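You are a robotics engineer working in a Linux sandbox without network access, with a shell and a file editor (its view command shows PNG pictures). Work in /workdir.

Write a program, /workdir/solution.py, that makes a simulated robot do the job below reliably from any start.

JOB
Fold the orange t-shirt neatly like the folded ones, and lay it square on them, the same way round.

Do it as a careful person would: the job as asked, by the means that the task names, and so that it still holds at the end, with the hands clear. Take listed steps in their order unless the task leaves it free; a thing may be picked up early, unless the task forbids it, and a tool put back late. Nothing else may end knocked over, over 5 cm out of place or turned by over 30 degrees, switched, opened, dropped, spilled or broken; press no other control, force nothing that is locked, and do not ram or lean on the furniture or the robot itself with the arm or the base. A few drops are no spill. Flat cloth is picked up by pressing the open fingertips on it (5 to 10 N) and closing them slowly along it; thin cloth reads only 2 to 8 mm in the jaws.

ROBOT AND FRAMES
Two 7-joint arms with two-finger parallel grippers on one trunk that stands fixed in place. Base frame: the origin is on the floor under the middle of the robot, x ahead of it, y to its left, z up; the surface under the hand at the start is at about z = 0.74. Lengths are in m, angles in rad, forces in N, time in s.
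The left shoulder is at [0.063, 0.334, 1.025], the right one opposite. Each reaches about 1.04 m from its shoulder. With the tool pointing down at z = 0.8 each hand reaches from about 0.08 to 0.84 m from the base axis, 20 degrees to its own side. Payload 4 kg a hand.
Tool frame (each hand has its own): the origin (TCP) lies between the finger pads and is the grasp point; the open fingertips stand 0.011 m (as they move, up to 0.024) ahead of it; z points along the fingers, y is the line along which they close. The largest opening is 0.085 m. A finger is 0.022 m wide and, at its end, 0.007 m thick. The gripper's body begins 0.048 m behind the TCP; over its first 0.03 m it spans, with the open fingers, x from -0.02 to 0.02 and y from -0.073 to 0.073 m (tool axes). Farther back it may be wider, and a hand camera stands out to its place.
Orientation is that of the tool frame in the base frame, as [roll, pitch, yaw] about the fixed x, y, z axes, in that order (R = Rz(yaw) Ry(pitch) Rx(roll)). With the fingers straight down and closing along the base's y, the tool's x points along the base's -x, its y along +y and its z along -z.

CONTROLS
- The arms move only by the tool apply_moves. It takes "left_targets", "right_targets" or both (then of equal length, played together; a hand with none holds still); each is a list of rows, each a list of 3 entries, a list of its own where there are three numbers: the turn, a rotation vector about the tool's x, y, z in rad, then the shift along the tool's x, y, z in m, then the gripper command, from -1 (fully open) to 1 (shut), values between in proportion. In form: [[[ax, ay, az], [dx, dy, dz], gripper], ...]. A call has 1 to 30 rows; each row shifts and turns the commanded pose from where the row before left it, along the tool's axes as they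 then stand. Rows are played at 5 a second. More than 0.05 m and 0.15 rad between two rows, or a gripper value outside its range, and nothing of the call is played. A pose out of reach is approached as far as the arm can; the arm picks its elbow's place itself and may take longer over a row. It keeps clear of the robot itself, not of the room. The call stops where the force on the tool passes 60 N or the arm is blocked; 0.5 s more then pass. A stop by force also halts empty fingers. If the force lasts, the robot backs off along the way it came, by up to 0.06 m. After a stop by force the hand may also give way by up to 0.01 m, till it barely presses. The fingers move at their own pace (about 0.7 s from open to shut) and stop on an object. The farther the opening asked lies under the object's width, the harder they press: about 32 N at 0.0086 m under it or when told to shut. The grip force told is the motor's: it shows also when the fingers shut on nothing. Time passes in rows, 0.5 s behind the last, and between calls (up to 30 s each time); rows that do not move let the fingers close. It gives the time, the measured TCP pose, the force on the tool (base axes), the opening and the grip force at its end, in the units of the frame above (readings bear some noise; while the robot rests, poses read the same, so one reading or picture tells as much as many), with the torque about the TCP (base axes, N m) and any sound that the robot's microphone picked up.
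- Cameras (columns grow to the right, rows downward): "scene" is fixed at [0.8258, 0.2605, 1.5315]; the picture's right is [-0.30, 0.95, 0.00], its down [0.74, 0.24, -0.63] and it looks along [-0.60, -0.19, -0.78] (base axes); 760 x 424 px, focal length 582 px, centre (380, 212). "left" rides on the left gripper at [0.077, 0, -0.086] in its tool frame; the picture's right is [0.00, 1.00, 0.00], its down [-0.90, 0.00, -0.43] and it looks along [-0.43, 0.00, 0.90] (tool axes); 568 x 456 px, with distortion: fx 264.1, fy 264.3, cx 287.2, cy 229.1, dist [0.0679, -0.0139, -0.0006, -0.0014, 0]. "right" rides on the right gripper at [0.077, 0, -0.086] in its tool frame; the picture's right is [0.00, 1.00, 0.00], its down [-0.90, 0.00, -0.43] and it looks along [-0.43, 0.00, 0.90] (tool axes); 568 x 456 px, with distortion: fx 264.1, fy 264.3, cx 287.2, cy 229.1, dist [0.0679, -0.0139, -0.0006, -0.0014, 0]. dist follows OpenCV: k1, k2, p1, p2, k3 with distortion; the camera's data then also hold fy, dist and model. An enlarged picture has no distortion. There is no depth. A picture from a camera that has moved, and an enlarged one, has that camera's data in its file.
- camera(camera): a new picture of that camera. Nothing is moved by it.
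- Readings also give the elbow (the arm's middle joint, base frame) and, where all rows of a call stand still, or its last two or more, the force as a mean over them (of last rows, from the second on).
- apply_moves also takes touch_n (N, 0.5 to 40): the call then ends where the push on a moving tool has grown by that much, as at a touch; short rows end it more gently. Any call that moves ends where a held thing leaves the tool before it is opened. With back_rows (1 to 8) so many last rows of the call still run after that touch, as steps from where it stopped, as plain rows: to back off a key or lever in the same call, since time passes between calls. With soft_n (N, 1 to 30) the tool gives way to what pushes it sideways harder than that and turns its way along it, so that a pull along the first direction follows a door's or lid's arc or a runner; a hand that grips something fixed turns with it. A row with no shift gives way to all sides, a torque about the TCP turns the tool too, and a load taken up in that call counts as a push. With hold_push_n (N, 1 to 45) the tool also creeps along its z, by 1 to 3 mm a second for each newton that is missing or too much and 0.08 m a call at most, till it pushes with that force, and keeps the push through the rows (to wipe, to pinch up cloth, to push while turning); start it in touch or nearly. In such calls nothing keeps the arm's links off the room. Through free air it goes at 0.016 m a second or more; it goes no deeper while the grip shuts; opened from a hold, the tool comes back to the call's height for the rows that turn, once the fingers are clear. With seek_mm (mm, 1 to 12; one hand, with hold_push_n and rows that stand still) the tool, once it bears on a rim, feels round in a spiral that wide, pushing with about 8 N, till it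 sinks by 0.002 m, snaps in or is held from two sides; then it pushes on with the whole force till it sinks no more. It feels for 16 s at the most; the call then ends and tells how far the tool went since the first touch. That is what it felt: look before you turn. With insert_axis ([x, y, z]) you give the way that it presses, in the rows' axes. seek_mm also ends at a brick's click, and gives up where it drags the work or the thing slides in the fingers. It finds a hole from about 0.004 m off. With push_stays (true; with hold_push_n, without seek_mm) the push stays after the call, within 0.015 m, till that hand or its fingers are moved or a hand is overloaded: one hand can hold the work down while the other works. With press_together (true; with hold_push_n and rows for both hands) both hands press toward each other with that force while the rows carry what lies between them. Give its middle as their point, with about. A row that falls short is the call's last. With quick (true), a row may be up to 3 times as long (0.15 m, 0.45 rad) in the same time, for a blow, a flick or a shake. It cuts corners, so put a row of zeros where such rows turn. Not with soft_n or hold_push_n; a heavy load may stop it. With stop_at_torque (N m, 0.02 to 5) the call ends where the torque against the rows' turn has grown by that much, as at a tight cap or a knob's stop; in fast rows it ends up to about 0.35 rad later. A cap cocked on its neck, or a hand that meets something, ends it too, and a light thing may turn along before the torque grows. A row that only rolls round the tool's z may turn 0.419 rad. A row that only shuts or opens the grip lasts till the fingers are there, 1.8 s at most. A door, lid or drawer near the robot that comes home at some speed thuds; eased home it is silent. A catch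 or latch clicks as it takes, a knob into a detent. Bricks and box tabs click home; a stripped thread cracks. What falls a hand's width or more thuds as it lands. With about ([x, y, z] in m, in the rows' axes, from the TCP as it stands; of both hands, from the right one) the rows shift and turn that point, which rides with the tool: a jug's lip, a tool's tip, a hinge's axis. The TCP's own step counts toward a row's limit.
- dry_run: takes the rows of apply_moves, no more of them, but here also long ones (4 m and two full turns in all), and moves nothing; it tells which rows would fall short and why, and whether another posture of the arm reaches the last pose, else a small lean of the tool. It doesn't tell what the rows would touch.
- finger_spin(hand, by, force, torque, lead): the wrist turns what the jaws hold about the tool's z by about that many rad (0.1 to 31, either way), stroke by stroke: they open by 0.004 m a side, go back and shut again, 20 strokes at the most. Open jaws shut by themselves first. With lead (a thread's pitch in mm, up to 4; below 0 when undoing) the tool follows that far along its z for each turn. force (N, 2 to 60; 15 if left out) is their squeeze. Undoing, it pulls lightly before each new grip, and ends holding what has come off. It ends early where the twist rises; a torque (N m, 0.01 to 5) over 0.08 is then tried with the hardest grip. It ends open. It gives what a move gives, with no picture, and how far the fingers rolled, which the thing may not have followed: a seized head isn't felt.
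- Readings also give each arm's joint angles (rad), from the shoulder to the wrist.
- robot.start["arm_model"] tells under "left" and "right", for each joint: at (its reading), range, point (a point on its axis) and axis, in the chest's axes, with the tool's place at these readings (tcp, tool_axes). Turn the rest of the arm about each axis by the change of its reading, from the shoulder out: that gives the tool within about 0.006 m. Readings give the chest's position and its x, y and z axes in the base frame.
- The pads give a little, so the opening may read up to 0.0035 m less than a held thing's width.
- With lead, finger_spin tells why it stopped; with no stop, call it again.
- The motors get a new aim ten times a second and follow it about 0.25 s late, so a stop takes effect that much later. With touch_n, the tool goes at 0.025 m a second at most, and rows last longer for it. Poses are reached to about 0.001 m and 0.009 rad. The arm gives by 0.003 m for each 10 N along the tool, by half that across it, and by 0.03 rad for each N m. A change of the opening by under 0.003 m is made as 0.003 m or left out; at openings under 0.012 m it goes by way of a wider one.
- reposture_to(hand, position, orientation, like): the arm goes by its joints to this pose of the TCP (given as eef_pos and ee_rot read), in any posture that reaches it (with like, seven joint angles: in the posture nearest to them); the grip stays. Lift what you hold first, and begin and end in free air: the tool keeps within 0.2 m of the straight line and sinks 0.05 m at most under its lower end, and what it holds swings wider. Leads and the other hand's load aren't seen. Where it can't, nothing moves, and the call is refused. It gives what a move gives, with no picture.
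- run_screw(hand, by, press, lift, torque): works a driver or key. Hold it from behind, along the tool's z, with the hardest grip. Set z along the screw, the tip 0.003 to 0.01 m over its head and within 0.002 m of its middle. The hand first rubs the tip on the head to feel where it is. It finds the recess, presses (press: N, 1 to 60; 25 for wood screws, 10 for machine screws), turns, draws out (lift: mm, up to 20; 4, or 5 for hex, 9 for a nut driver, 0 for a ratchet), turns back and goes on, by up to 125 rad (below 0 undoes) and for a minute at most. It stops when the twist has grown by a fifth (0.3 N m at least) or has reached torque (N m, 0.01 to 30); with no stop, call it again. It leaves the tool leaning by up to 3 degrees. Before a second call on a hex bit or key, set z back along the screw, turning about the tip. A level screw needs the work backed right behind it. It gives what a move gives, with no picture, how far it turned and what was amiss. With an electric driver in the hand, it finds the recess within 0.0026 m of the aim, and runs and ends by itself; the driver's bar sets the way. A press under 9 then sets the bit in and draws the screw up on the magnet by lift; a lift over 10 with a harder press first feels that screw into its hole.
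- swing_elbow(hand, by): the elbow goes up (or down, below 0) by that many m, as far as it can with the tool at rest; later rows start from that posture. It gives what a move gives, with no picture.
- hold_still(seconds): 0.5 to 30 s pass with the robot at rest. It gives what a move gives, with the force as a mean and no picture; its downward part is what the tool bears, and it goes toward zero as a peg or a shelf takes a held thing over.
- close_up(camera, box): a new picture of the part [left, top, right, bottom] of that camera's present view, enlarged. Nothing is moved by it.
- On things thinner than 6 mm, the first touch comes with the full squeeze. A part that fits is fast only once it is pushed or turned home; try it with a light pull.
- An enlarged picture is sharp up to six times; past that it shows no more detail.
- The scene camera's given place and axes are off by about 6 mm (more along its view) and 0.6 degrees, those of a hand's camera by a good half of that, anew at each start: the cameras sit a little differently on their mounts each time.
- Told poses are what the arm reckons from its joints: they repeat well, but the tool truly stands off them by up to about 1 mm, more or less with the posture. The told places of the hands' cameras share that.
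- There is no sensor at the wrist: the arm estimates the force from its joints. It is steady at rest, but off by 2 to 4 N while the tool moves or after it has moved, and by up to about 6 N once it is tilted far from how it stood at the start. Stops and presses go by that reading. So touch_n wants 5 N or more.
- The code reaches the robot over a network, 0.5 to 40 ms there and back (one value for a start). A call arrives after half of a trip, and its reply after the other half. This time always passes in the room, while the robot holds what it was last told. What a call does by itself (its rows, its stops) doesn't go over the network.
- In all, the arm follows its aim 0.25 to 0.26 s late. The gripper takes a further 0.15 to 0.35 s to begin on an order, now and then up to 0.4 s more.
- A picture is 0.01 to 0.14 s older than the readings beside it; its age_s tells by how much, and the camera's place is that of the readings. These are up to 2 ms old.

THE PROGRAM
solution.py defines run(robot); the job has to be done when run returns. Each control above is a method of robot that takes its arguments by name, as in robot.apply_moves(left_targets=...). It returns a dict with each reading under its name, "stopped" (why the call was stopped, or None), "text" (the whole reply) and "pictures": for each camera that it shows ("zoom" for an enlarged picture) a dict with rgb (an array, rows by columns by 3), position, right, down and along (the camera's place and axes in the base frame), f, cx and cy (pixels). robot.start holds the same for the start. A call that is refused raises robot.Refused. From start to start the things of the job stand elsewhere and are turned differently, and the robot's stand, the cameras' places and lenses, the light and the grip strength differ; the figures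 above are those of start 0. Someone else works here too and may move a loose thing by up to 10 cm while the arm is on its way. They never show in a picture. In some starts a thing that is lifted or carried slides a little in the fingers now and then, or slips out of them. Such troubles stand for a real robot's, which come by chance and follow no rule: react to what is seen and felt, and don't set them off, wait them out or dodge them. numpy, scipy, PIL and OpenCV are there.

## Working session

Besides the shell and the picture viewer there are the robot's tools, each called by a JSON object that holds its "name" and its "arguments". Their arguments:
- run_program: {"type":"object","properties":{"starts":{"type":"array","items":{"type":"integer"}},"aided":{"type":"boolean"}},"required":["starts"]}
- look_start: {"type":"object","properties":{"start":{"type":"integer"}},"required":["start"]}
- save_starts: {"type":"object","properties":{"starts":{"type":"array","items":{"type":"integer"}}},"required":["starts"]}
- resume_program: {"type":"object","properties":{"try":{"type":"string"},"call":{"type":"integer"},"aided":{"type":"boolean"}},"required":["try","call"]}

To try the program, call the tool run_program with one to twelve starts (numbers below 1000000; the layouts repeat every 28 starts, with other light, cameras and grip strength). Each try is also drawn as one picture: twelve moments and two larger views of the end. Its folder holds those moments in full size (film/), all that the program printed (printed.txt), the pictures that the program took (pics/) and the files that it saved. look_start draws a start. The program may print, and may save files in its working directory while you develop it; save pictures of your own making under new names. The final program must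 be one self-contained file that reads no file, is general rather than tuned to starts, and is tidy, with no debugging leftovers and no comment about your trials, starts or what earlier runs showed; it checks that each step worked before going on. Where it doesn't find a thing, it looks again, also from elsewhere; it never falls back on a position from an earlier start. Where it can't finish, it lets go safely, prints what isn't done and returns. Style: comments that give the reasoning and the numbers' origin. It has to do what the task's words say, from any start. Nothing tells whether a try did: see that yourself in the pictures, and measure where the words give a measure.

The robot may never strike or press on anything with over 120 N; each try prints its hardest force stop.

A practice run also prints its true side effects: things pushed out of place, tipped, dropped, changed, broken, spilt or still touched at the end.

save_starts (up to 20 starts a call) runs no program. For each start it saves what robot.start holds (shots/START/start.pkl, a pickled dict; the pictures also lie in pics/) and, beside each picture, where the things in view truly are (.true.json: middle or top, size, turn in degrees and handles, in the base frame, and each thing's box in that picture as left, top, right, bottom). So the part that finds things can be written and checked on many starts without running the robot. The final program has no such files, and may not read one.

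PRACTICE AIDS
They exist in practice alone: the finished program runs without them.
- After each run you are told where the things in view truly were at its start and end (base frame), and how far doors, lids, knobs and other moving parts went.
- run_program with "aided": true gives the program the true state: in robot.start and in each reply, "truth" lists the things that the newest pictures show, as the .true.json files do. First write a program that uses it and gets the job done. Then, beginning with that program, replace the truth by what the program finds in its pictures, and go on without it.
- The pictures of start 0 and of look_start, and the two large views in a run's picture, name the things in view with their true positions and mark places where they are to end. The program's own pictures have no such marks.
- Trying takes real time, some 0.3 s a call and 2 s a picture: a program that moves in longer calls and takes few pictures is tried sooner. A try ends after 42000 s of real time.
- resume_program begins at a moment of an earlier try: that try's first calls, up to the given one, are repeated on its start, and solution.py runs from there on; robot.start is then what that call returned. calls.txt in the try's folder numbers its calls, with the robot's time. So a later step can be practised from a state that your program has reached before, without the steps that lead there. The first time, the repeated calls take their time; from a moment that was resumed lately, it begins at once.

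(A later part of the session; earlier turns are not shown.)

View /workdir/v/p.jpg

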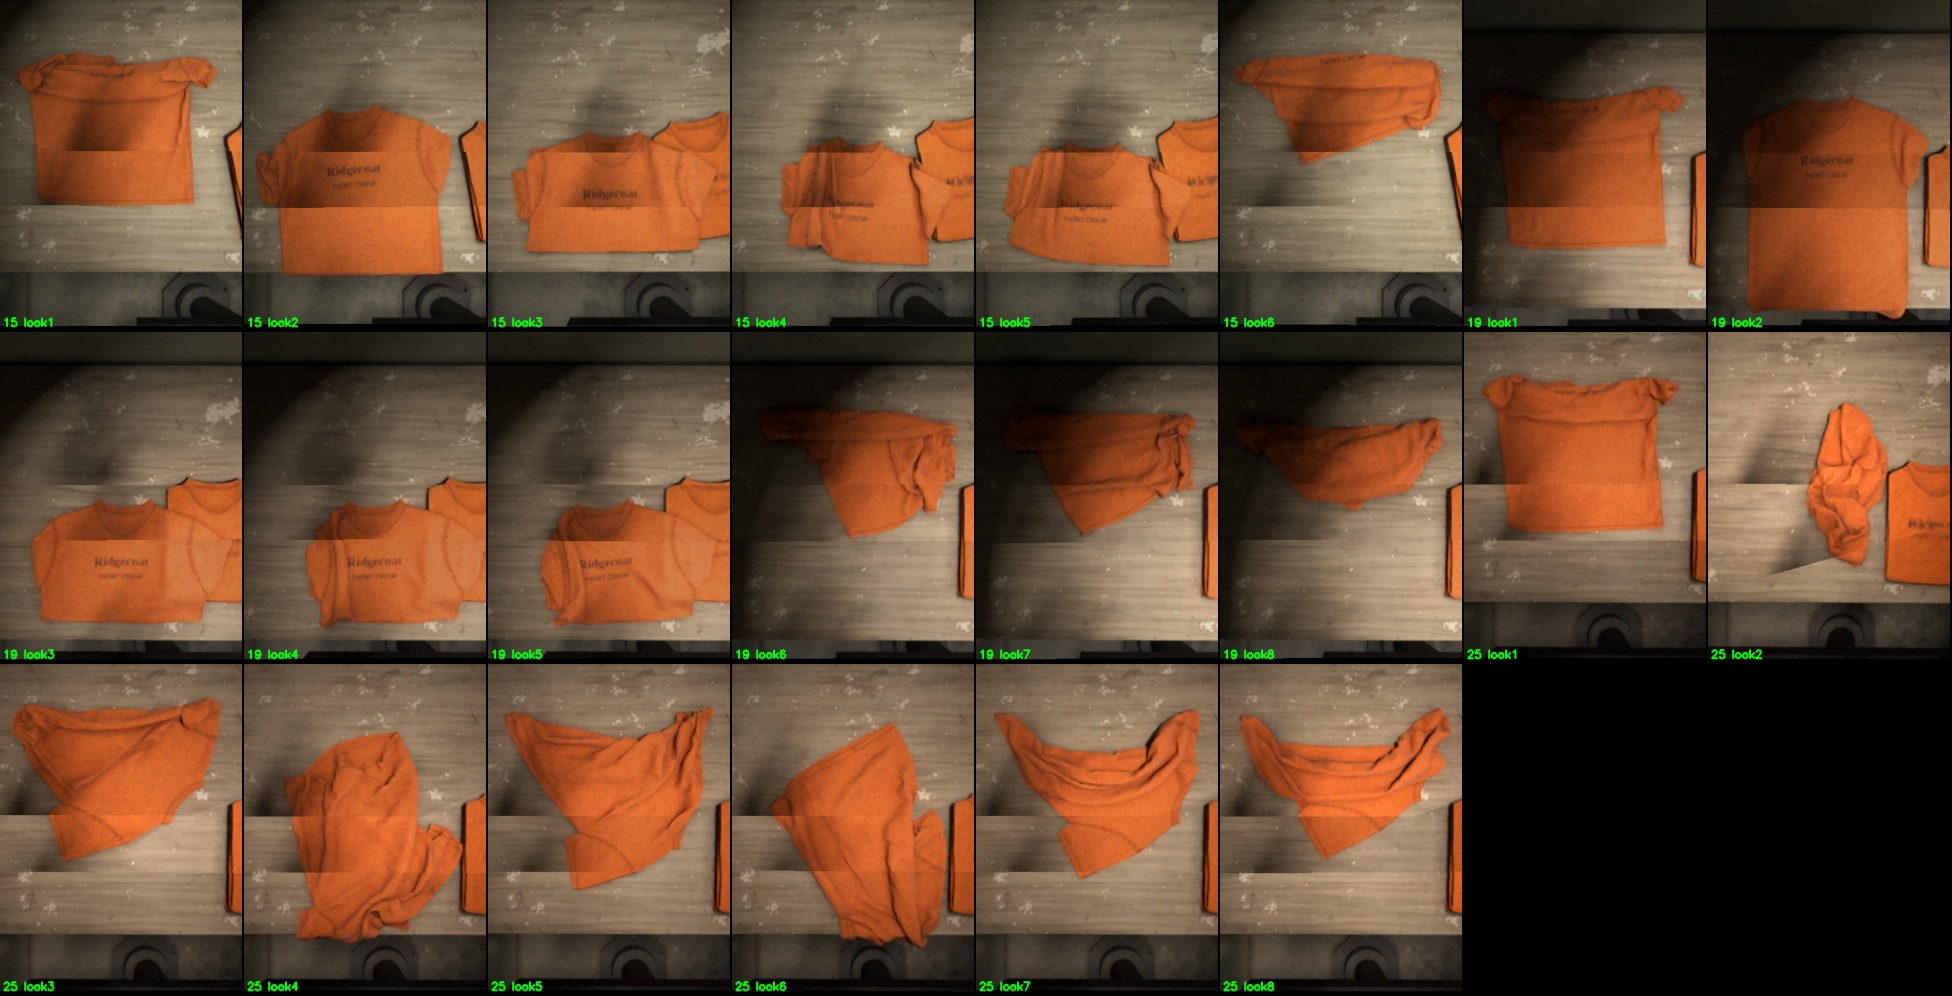

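```bash
cd /workdir; ls dev dev/src; wc -l dev/src/*; cat dev/src/a_head.py dev/src/b_arms.py
```

```text
dev:
base.py
build.sh
devrun.py
e1.py
e2.py
e3.py
e4.py
e5.py
e6.py
fin.py
final.py
hm.py
hooks.py
lg.sh
look_only.py
mock.py
mock2.py
mockall.sh
old
one.py
res.py
scenes.py
show.sh
smoke.py
src
stages.py
t1.py
t5.py
t6.py
top.py
trace.py
var.py
vw.py

dev/src:
a_head.py
b_arms.py
c_see.py
d_job.py
   66 dev/src/a_head.py
  208 dev/src/b_arms.py
  232 dev/src/c_see.py
  491 dev/src/d_job.py
  997 total
"""Fold the orange t-shirt like those on the pile and lay it on them.

The cloth is too soft to be flipped over by an edge, and a pinch takes only its top sheets,
so every step lets gravity do the shaping:
 1. Hang the heap by its two outermost tips, the sleeves, and lay it out to bare the hem.
 2. Hang it by the hem corners and lay it flat, print up, collar away from the robot.
 3. Lift it where it is to fold across, and lay it down doubled, with its lower half underneath.
 4. Lift it by its left fold line, so that the left flap hangs behind the body, and lower it
    onto the pile in a zigzag: the right flap goes down first, then the body over both flaps.
All places come from the hand cameras, whose pictures are projected onto the table's plane.
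Lengths are in m; angles in degrees, except in the rows sent to the robot.
"""
import cv2
import numpy as np
from scipy import ndimage
from scipy.spatial.transform import Rotation

HANDS = ("left", "right")
SIDE = {"left": 1, "right": -1}
UP = np.array([0.0, 0.0, 1.0])

# From the robot's description.
TABLE = 0.74
FULL_OPENING = 0.085
TIP_AHEAD, TIP_HALF_WIDTH = 0.024, 0.011            # the shut fingertips, from the TCP
CAMERA_PLACE = np.array([0.077, 0.0, -0.086])       # tool frame
CAMERA_TILT = 25.5                                  # its view is turned so far from the fingers
SHOULDER = {"left": np.array([0.063, 0.334, 1.025]), "right": np.array([0.063, -0.334, 1.025])}
POST = np.array([-0.04, 0.0])                       # the trunk's upright, as the scene camera shows it
UPPER_ARM, FOREARM, WRIST_TO_TCP = 0.421, 0.314, 0.311      # distances in its arm model
EASY_SPAN = UPPER_ARM + FOREARM - 0.03              # shoulder to wrist, with the elbow still bent
# Corners of the gripper's body and of a 9 cm wide camera housing, in the tool frame.
HAND_CORNERS = np.array([[x, side * y, z] for side in (-1, 1) for x, y, z in
                         ((0.02, 0.073, -0.048), (-0.02, 0.073, -0.048), (0.095, 0.045, -0.07))])


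class Trouble(Exception):
    """A step did not work; the text says what was seen or felt."""


def unit(vector):
    return np.asarray(vector, float) / np.linalg.norm(vector)


def direction(azimuth):
    return np.array([np.cos(np.radians(azimuth)), np.sin(np.radians(azimuth))])


def azimuth_of(vector):
    return float(np.degrees(np.arctan2(vector[1], vector[0])))


class Frame:
    """Axes on the table: `ahead` points the way of the collar, `left` across it."""

    def __init__(self, origin, heading):
        self.origin, self.heading = np.asarray(origin, float), float(heading)
        self.ahead, self.left = direction(heading), direction(heading + 90)

    def point(self, ahead, left):
        return self.origin + np.multiply.outer(ahead, self.ahead) + np.multiply.outer(left, self.left)

    def local(self, points):
        offset = np.asarray(points) - self.origin
        return offset @ self.ahead, offset @ self.left


# ---------------------------------------------------------------- poses that the arms can reach

def tilt(lean, toward):
    """The turn that swings downward fingers by `lean` toward an azimuth."""
    return Rotation.from_rotvec([*direction(toward - 90) * lean, 0], degrees=True).as_matrix()


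def spin(angle):
    return Rotation.from_euler("z", angle, degrees=True).as_matrix()


def tool(yaw, lean=0.0):
    """Fingers down, camera on the side of azimuth `yaw`; they close across that azimuth.
    A lean toward the camera's side keeps both fingertips level."""
    down = Rotation.from_euler("xyz", [180, 0, yaw], degrees=True).as_matrix()
    return tilt(lean, yaw) @ down


def bearing(hand, point):
    return azimuth_of(np.asarray(point)[:2] - SHOULDER[hand][:2])


def tip_pose(xy, z, turn):
    """The TCP pose that puts the lowest corner of the fingertips at (xy, z)."""
    tip = TIP_AHEAD * turn[:, 2] - TIP_HALF_WIDTH * np.clip(turn[2, 0] / 0.25, -1, 1) * turn[:, 0]
    lowest = TIP_AHEAD * turn[2, 2] - TIP_HALF_WIDTH * abs(turn[2, 0])
    return np.array([xy[0] - tip[0], xy[1] - tip[1], z - lowest]), turn


def arm_joints(hand, position, turn):
    """Shoulder, elbow and wrist at a TCP pose, with the elbow up."""
    shoulder, wrist = SHOULDER[hand], position - WRIST_TO_TCP * turn[:, 2]
    span, along = np.linalg.norm(wrist - shoulder), unit(wrist - shoulder)
    cosine = min(1.0, (UPPER_ARM ** 2 + span ** 2 - FOREARM ** 2) / (2 * UPPER_ARM * span))
    raised = np.sqrt(1 - cosine ** 2) * unit(UP - along[2] * along + 1e-9)
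    return shoulder, shoulder + UPPER_ARM * (cosine * along + raised), wrist


def arm_points(hand, position, turn):
    """Points along an arm, from the foot of its column to the gripper's body."""
    chain = np.array([SHOULDER[hand] - 0.25 * UP, *arm_joints(hand, position, turn), position - 0.1 * turn[:, 2]])
    return np.linspace(chain[:-1], chain[1:], 8).reshape(-1, 3)


def strain(hand, position, turn, other=None):
    """How far a pose lies outside the arm's easy range; 0 inside it. The wrist can be 0.245 to
    0.735 from the shoulder and bend by 2.04 rad; near those limits rows fall short.
    Links are 0.09 thick, so their axes keep 0.15 from the post and from `other`, the other arm's points."""
    shoulder, elbow, wrist = arm_joints(hand, position, turn)
    span = np.linalg.norm(wrist - shoulder)
    bend = np.arccos(np.clip(unit(wrist - elbow) @ turn[:, 2], -1, 1))
    points = arm_points(hand, position, turn)
    gap = np.linalg.norm(points[:, :2] - POST, axis=1).min()
    if other is not None:
        gap = min(gap, np.linalg.norm(points[:, None] - other, axis=2).min())
    return max(0.0, span - EASY_SPAN, 0.28 - span, 0.2 * (bend - 1.85), 0.15 - gap)


def carry_pose(hand, xy, z, turn, floor=TABLE, other=None):
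    """Fingertips at (xy, z), leaning from `turn` no more than the reach asks for, and raised
    where the leaning body or camera would come within 10 mm of the floor."""
    toward = np.clip(bearing(hand, xy), -70, 70)
    best = None
    for lean in sorted(range(-30, 91, 2), key=abs):
        position, leaning = tip_pose(xy, z, tilt(lean, toward) @ turn)
        position[2] = max(position[2], floor + 0.01 - (HAND_CORNERS @ leaning[2]).min())
        excess = strain(hand, position, leaning, other)
        if best is None or excess < best[0]:
            best = excess, position, leaning
        if excess == 0:
            break
    return best[1:]


def hover_pose(hand, xy, z, turn, other=None):
    """Fingertips at height z over xy, or drawn back toward the shoulder till the arm is at ease."""
    poses = [tip_pose(xy - back * direction(bearing(hand, xy)), z, turn) for back in np.arange(0, 0.3, 0.02)]
    return min(poses, key=lambda pose: strain(hand, *pose, other))


class Grasp:
    """How a hand pinches at a place on the table: with the yaw asked for, or as near it as the reach
    and `other`, the other arm's points, allow."""

    def __init__(self, hand, xy, yaw, other=None):
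        self.xy = np.asarray(xy, float)
        # Leaning back by more than 18 degrees brings the camera down to the table. Half a turn
        # closes the same way, so it costs little; the last joint allows 150 degrees each way.
        options = sorted((((change + 90) % 180 - 90) ** 2 + 0.1 * change ** 2 + 0.5 * lean ** 2, change, lean)
                         for change in range(-180, 180, 6) for lean in range(-18, 61, 3)
                         if abs(yaw + change - bearing(hand, xy)) < 150)
        self.excess = np.inf
        for awkward, change, lean in options:
            turn = tool(yaw + change, lean)
            excess = strain(hand, *tip_pose(xy, TABLE + (0.03 if other is None else 0.06), turn), other)
            if excess < self.excess:
                self.excess, self.yaw, self.lean, self.turn = excess, yaw + change, lean, turn
                self.cost = excess + 2e-5 * awkward     # 30 degrees of yaw weigh as 0.02 of strain
            if excess == 0:
                break

    def pose(self, height, shift=0.0):
        """`height` over the place, and `shift` along the fingers' width."""
        return tip_pose(self.xy + shift * direction(self.yaw), TABLE + height, self.turn)


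def view_pose(hand, target):
    """A pose whose camera looks at `target` from 0.56 over the table, as steeply as the reach allows.
    The middle of the picture's clear part lies 16.5 degrees above the camera's axis."""
    above, easy = np.array([*target, TABLE + 0.56]), SHOULDER[hand] + [0.35, 0, 0.2]
    for share in np.linspace(0, 1, 21):
        eye = above + share * (easy - above)
        turn = tool(0, CAMERA_TILT - 16.5 + np.degrees(np.arctan2(target[0] - eye[0], eye[2] - TABLE)))
        if strain(hand, eye - turn @ CAMERA_PLACE, turn) == 0:
            break
    return eye - turn @ CAMERA_PLACE, turn


# ---------------------------------------------------------------- moving

class Arms:
    """Plays paths given in the base frame. A stop on a path maps each moving hand to
    (position, turn) or (position, turn, opening)."""

    ROW_SHIFT, ROW_TURN = 0.045, 0.135      # a tenth under what a row may do

    def __init__(self, robot):
        self.robot, self.reading = robot, robot.start
        self.aim = {hand: (*self.measured(hand), FULL_OPENING) for hand in HANDS}

    def measured(self, hand):
        return (np.array(self.reading[hand + "_eef_pos"], float),
                Rotation.from_euler("xyz", self.reading[hand + "_ee_rot"]).as_matrix())

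    def miss(self, stop):
        """The largest distance of a hand from a stop, a radian counting as 0.15 m."""
        gaps = []
        for hand, pose in stop.items():
            position, turn = self.measured(hand)
            gaps += [np.linalg.norm(pose[0] - position), 0.15 * Rotation.from_matrix(turn.T @ pose[1]).magnitude()]
        return max(gaps)

    def holds(self, hand):
        """Shut on nothing the jaws read 0; one sheet of this cloth reads about 2 mm."""
        return self.aim[hand][2] == 0 and self.reading[hand + "_gripper_width"] > 0.0008

    def track(self, stops, step):
        """The stops with as many poses between them as the rows' limits need."""
        last = {hand: self.aim[hand] for hand in stops[0]}
        poses = []
        for stop in stops:
            goal = {hand: (*stop[hand], last[hand][2])[:3] for hand in last}
            turns = {hand: Rotation.from_matrix(last[hand][1].T @ goal[hand][1]).as_rotvec() for hand in last}
            count = int(max(max(np.linalg.norm(goal[hand][0] - last[hand][0]) / step,
                                np.linalg.norm(turns[hand]) / self.ROW_TURN) for hand in last)) + 1
            for share in np.arange(1, count + 1) / count:
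                poses.append({hand: ((1 - share) * position + share * goal[hand][0],
                                     turn @ Rotation.from_rotvec(share * turns[hand]).as_matrix(),
                                     (1 - share) * opening + share * goal[hand][2])
                              for hand, (position, turn, opening) in last.items()})
            last = goal
        return poses

    def go(self, *stops, step=ROW_SHIFT):
        """Play a path in calls of 30 rows. A row that falls short ends its call, and the robot then
        counts from where the hand is; so each call is reckoned from the measured poses."""
        poses, shortfalls = self.track(stops, step), 0
        while poses:
            part, targets = poses[:30], {}
            for hand in part[0]:
                chain = [self.aim[hand]] + [pose[hand] for pose in part]
                targets[hand + "_targets"] = [
                    [Rotation.from_matrix(turn.T @ goal_turn).as_rotvec().tolist(), (turn.T @ (goal - position)).tolist(),
                     float(np.clip(1 - 2 * opening / FULL_OPENING, -1, 1))]
                    for (position, turn, _), (goal, goal_turn, opening) in zip(chain, chain[1:])]
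            self.reading = self.robot.apply_moves(**targets, quick=step > self.ROW_SHIFT)
            short = bool(self.reading["stopped"]) or self.miss(part[-1]) > 0.012
            row = int(np.argmin([self.miss(pose) for pose in part])) if short else len(part) - 1
            for hand in part[0]:
                self.aim[hand] = (*self.measured(hand), part[row][hand][2])
            shortfalls += short
            if self.reading["stopped"] or shortfalls > 5:
                raise Trouble(self.reading["stopped"] or "the arms cannot follow the path")
            rest = poses[row + 1 + short:]      # without the row that could not be reached
            poses = self.track(rest, step) if rest else []

    def travel(self, hand, position, turn, opening=FULL_OPENING):
        """Take an empty hand through free air. Rows let the elbow and wrist wind up over time,
        so an arm that has left its plain posture, or has far to turn, goes by its joints."""
        joints = np.abs(self.reading[hand + "_joint angles"])
        swing = Rotation.from_matrix(self.aim[hand][1].T @ turn).magnitude()
        if joints[2] > 0.7 or joints[4] > 1.2 or swing > 2.2:
            toward = bearing(hand, position)
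            first, last = -SIDE[hand] * np.radians([toward, (azimuth_of(turn[:, 0]) - toward + 180) % 360 - 180])
            try:
                self.reading = self.robot.reposture_to(
                    hand=hand, position=position.tolist(),
                    orientation=Rotation.from_matrix(turn).as_euler("xyz").tolist(),
                    like=[first, 0.4, 0.0, 1.4, 0.0, 1.3, last])
                self.aim[hand] = (*self.measured(hand), self.aim[hand][2])
            except self.robot.Refused:
                pass                    # the rows below take it there
        self.go({hand: (position, turn, opening)})

    def picture(self, hand):
        return self.robot.camera(camera=hand)["pictures"][hand]
```

```bash
cd /workdir; cat dev/src/c_see.py
```

```text
# ---------------------------------------------------------------- the table from above

CELL = 0.002                                        # about one pixel from 0.55 m
GRID = np.stack(np.meshgrid(np.arange(0.10, 1.30, CELL), np.arange(-0.80, 1.00, CELL), indexing="ij"), -1)
CLOTH = TABLE + 0.003                               # the height of flat cloth's outline


def project(picture, xy, z):
    """The pixels at which a hand camera shows the points (xy, z), and how finely it shows them:
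    0 outside the picture and in its lower part, where the fingers are."""
    offset = np.concatenate([xy, np.full_like(xy[..., :1], z)], -1) - np.asarray(picture["position"])
    depth = np.maximum(offset @ np.asarray(picture["along"]), 1e-3)
    x, y = (np.clip(offset @ np.asarray(picture[axis]) / depth, -1.3, 1.3) for axis in ("right", "down"))
    k1, k2, p1, p2, k3 = picture.get("dist", np.zeros(5))
    r2 = x * x + y * y
    radial = 1 + r2 * (k1 + r2 * (k2 + r2 * k3))
    # OpenCV counts from the middle of the first pixel, the camera's data from its corner.
    u = picture["f"] * (x * radial + 2 * p1 * x * y + p2 * (r2 + 2 * x * x)) + picture["cx"] - 0.5
    v = picture.get("fy", picture["f"]) * (y * radial + p1 * (r2 + 2 * y * y) + 2 * p2 * x * y) + picture["cy"] - 0.5
    rows, columns = picture["rgb"].shape[:2]
    clear = (y < 0.12) & (u > 2) & (u < columns - 3) & (v > 2) & (v < rows - 3)
    return u.astype(np.float32), v.astype(np.float32), clear / (offset * offset).sum(-1)


def shades(picture):
    """Per pixel: orangeness, which is 0 half-way between table and cloth, and log brightness.
    log(red / green) hardly changes with light and shadow: about 0.1 on the wood, 0.65 on the cloth.
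    On the cloth log(green / blue) is about as large; yellow and brown things have four times that."""
    rgb = cv2.GaussianBlur(picture["rgb"].astype(np.float32), (0, 0), 0.8) + 4
    redness = np.log(rgb[..., 0] / rgb[..., 1])
    redness[np.log(rgb[..., 1] / rgb[..., 2]) > np.maximum(2.2 * redness, 0.6)] = 0.1
    lit = redness[rgb[..., 0] > 60]
    wood, cloth = np.median(np.append(lit[lit < 0.38], 0.1)), np.median(np.append(lit[lit >= 0.38], 0.65))
    return np.dstack([redness - (wood + cloth) / 2, np.log(rgb.mean(-1))]).astype(np.float32)


def polygon_mask(points):
    mask = np.zeros(GRID.shape[:2], np.uint8)
    cells = np.round((np.asarray(points) - GRID[0, 0]) / CELL).astype(np.int32)
    cv2.fillConvexPoly(mask, cv2.convexHull(cells[:, ::-1].copy()), 1)
    return mask > 0


def sample(image, points):
    """A map's values at points on the table."""
    cells = (np.asarray(points) - GRID[0, 0]) / CELL
    return ndimage.map_coordinates(image.astype(np.float32), np.moveaxis(cells, -1, 0), order=1)


class TopView:
    """Pictures put together on the plane at height z. With a pile given, it and what it hides
    count as unseen, since it has the shirt's colour."""

    def __init__(self, pictures, z=CLOTH, pile=None):
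        finest = np.zeros(GRID.shape[:2])
        values = np.zeros((*finest.shape, 2), np.float32)
        for picture in pictures:
            u, v, fineness = project(picture, GRID, z)
            if pile:
                fineness[polygon_mask(pile.silhouette(np.asarray(picture["position"]), z))] = 0
            finer = fineness > finest
            values[finer] = cv2.remap(shades(picture), u, v, cv2.INTER_LINEAR)[finer]
            finest[finer] = fineness[finer]
        self.seen, self.brightness = finest > 0, values[..., 1]
        # Closing bridges the dark creases, opening drops specks of noise.
        orange = (self.seen & (values[..., 0] > 0)).astype(np.uint8)
        orange = cv2.morphologyEx(orange, cv2.MORPH_CLOSE, np.ones((3, 3), np.uint8))
        self.orange = ndimage.binary_fill_holes(cv2.morphologyEx(orange, cv2.MORPH_OPEN, np.ones((3, 3), np.uint8)))

    def patches(self):
        """The masks of the orange things of 0.02 m2 or more (a fifth of a folded shirt), largest first."""
        labels, count = ndimage.label(self.orange)
        areas = np.bincount(labels.ravel(), minlength=count + 1) * CELL ** 2
        return [labels == label for label in np.argsort(-areas) if label and areas[label] > 0.02]

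    def cut_off(self, mask):
        """How much of a patch's outline, in m, borders on what was not seen."""
        return CELL * np.count_nonzero(ndimage.binary_dilation(mask) & ~self.seen)

    def edge(self, mask, points, way):
        """How far from each point a patch ends along `way`; nan where that end was not seen."""
        steps = np.arange(-0.9, 0.9, CELL / 2)
        inside = sample(mask, points[:, None] + steps[:, None] * way) > 0.5
        ends = steps[len(steps) - 1 - np.argmax(inside[:, ::-1], 1)] + CELL / 4
        visible = sample(self.seen, points + (ends[:, None] + 0.005) * way) > 0.99
        return np.where(inside.any(1) & visible, ends, np.nan)


def contour_of(mask):
    """A patch's outline as cells (column, row)."""
    return max(cv2.findContours(mask.astype(np.uint8), cv2.RETR_EXTERNAL, cv2.CHAIN_APPROX_NONE)[0], key=len)


def places(cells):
    return np.asarray(cells, float).reshape(-1, 2)[:, ::-1] * CELL + GRID[0, 0]


def box_of(mask):
    """The smallest rectangle round a patch: its frame (along the longer side, facing away from
    the robot), its length and width, and the share of it that the patch fills."""
    corners = places(cv2.boxPoints(cv2.minAreaRect(contour_of(mask))))
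    short, long = sorted((corners[1] - corners[0], corners[2] - corners[1]), key=np.linalg.norm)
    length, width = np.linalg.norm(long), np.linalg.norm(short)
    frame = Frame(corners.mean(0), (azimuth_of(long) + 90) % 180 - 90)
    return frame, length, width, mask.sum() * CELL ** 2 / (length * width)


def find_collar(mask, heading):
    """The middle of the line between the collar's two tips, or None. The neckline makes a bay
    in the outline, about 0.14 wide and 0.02 deep, that opens toward `heading`."""
    outline = contour_of(mask)
    hull = np.sort(cv2.convexHull(outline, returnPoints=False).ravel())
    outline, centre = places(outline), GRID[mask].mean(0)
    best, collar = 0.0005, None         # m2; a third of the bay's area
    for first, last in zip(hull, np.append(hull[1:], hull[0] + len(outline))):
        shore = outline[np.arange(first, last + 1) % len(outline)]
        width = np.linalg.norm(shore[-1] - shore[0])
        if not 0.08 < width < 0.20:
            continue
        along = (shore[-1] - shore[0]) / width
        outward = np.array([along[1], -along[0]])
        outward *= np.sign(outward @ (shore[0] - centre))
        offset, depth = (shore - shore[0]) @ along, (shore[0] - shore) @ outward
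        areas = depth * np.gradient(offset)
        if outward @ direction(heading) > 0.9 and areas.sum() > best:
            best, collar = areas.sum(), shore[0] + along * (areas @ offset) / areas.sum()
    return collar


def find_table(pictures, things):
    """The x of the table's near and far edge: the first clear steps in brightness or colour
    before and behind the things on it. Grain and shadows stay under 0.15, the edges are over 0.5."""
    (near, right), (far, left) = things.min(0), things.max(0)
    band, x = GRID[:, (GRID[0, :, 1] > right - 0.05) & (GRID[0, :, 1] < left + 0.15)], GRID[:, 0, 0]
    changes = []
    for picture in pictures:
        u, v, fineness = project(picture, band, TABLE)
        values = cv2.remap(shades(picture), u, v, cv2.INTER_LINEAR)
        bare = ndimage.binary_erosion((fineness > 0) & (values[..., 0] < 0), iterations=4)
        changes.append(np.ma.array(np.roll(values, -3, 0) - np.roll(values, 3, 0), mask=np.dstack([~bare] * 2)))
    changes = np.ma.concatenate(changes, 1)
    seen = changes[..., 0].count(1) >= 40
    step = seen * np.linalg.norm(np.ma.median(changes, 1).filled(0) * [4, 1], axis=1)
    edges = x[(step > 0.28) & (step == ndimage.maximum_filter1d(step, 9))]
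    before, behind = edges[(edges < near + 0.005) & (edges > near - 0.15)], edges[edges > far + 0.1]
    return (before[-1] if len(before) else near), (behind[0] if len(behind) else x[seen][-1])


class Pile(Frame):
    """The folded shirts: a frame at their middle, their size and the height of their top."""

    def __init__(self, origin, heading, length, width, top):
        super().__init__(origin, heading)
        self.length, self.width, self.top = length, width, top

    def corners(self, margin=0.0):
        return self.point(np.array([1, 1, -1, -1]) * (self.length / 2 + margin),
                          np.array([1, -1, -1, 1]) * (self.width / 2 + margin))

    def covers(self, xy, margin):
        ahead, left = self.local(xy)
        return abs(ahead) < self.length / 2 + margin and abs(left) < self.width / 2 + margin

    def silhouette(self, eye, z):
        """Points round what the pile covers of the plane at height z, seen from `eye`."""
        corners = self.corners(0.015)
        return np.vstack([corners, eye[:2] + (corners - eye[:2]) * (eye[2] - z) / (eye[2] - self.top)])


def height_of(pictures, frame, ahead=(-0.12, 0.16), left=(-0.10, 0.10)):
    """The height at which two pictures of one camera agree best on a part of the cloth."""
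    patch = frame.point(*np.meshgrid(np.arange(*ahead, CELL), np.arange(*left, CELL), indexing="ij"))
    images = [shades(picture)[..., 1].copy() for picture in pictures]
    heights, scores = np.arange(TABLE + 0.005, TABLE + 0.12, 0.001), []
    for z in heights:
        views = [cv2.remap(image, *project(picture, patch, z)[:2], cv2.INTER_LINEAR) for picture, image in zip(pictures, images)]
        # The hand's shadow moves with it, so only fine detail counts.
        details = [(view - cv2.GaussianBlur(view, (0, 0), 4)).ravel() for view in views]
        scores.append(np.corrcoef(details)[0, 1])
    return float(heights[np.argmax(scores)])


def measure_pile(pictures, rough):
    """The pile in two pictures from above it, or None where they don't show all of it."""
    top = height_of(pictures, rough)
    view = TopView(pictures, top)
    masks = [mask for mask in view.patches() if sample(mask, rough.origin[None])[0] > 0.5]
    if not masks or view.cut_off(masks[0]) > 0.02:
        return None
    frame, _, _, filled = box_of(masks[0])
    if filled < 0.85:
        return None
    for heading in (frame.heading, frame.heading + 180):
        collar = find_collar(masks[0], heading)
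        if collar is not None:
            frame = Frame(frame.origin, heading)
            along, across = frame.point(np.linspace(-0.12, 0.10, 23), 0), frame.point(0, np.linspace(-0.1, 0.1, 21))
            left, right = (np.nanmedian(view.edge(masks[0], along, way)) for way in (frame.left, -frame.left))
            front, back = frame.local(collar)[0], np.nanmedian(view.edge(masks[0], across, -frame.ahead))
            return Pile(frame.point((front - back) / 2, (left - right) / 2), heading, front + back, left + right, top)
    return None


def near_right_corner(pictures, pile):
    """The frame at that corner of the pile, along its right edge; or None. The shirt never covers it."""
    view, expected = TopView(pictures, pile.top), polygon_mask(pile.corners())
    mask = max(view.patches(), key=lambda mask: (mask & expected).sum(), default=view.orange)
    ahead = np.arange(-0.12, 0.10, 0.01)
    side = straight_line(ahead, -view.edge(mask, pile.point(ahead, 0), -pile.left))
    if not side:
        return None
    edge = Frame(pile.point(0, side[1]), pile.heading + np.degrees(np.arctan(side[0])))
    back = view.edge(mask, edge.point(0, np.arange(0.03, 0.12, 0.01)), -edge.ahead)
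    return None if np.isnan(back).all() else Frame(edge.point(-np.nanmedian(back), 0), edge.heading)


def outermost(mask, way, inset):
    """The place farthest along `way` that is at least `inset` inside a patch."""
    inner = GRID[ndimage.distance_transform_edt(mask) * CELL >= inset]
    return inner[np.argmax(inner @ way)]


def straight_line(positions, values):
    """(slope, offset) of a line through the values that were seen, deaf to a few strays; or None."""
    positions, values = positions[np.isfinite(values)], values[np.isfinite(values)]
    if len(values) < 6:
        return None
    first, second = np.triu_indices(len(values), 1)
    slope = np.median((values[second] - values[first]) / (positions[second] - positions[first]))
    return slope, np.median(values - slope * positions)
```

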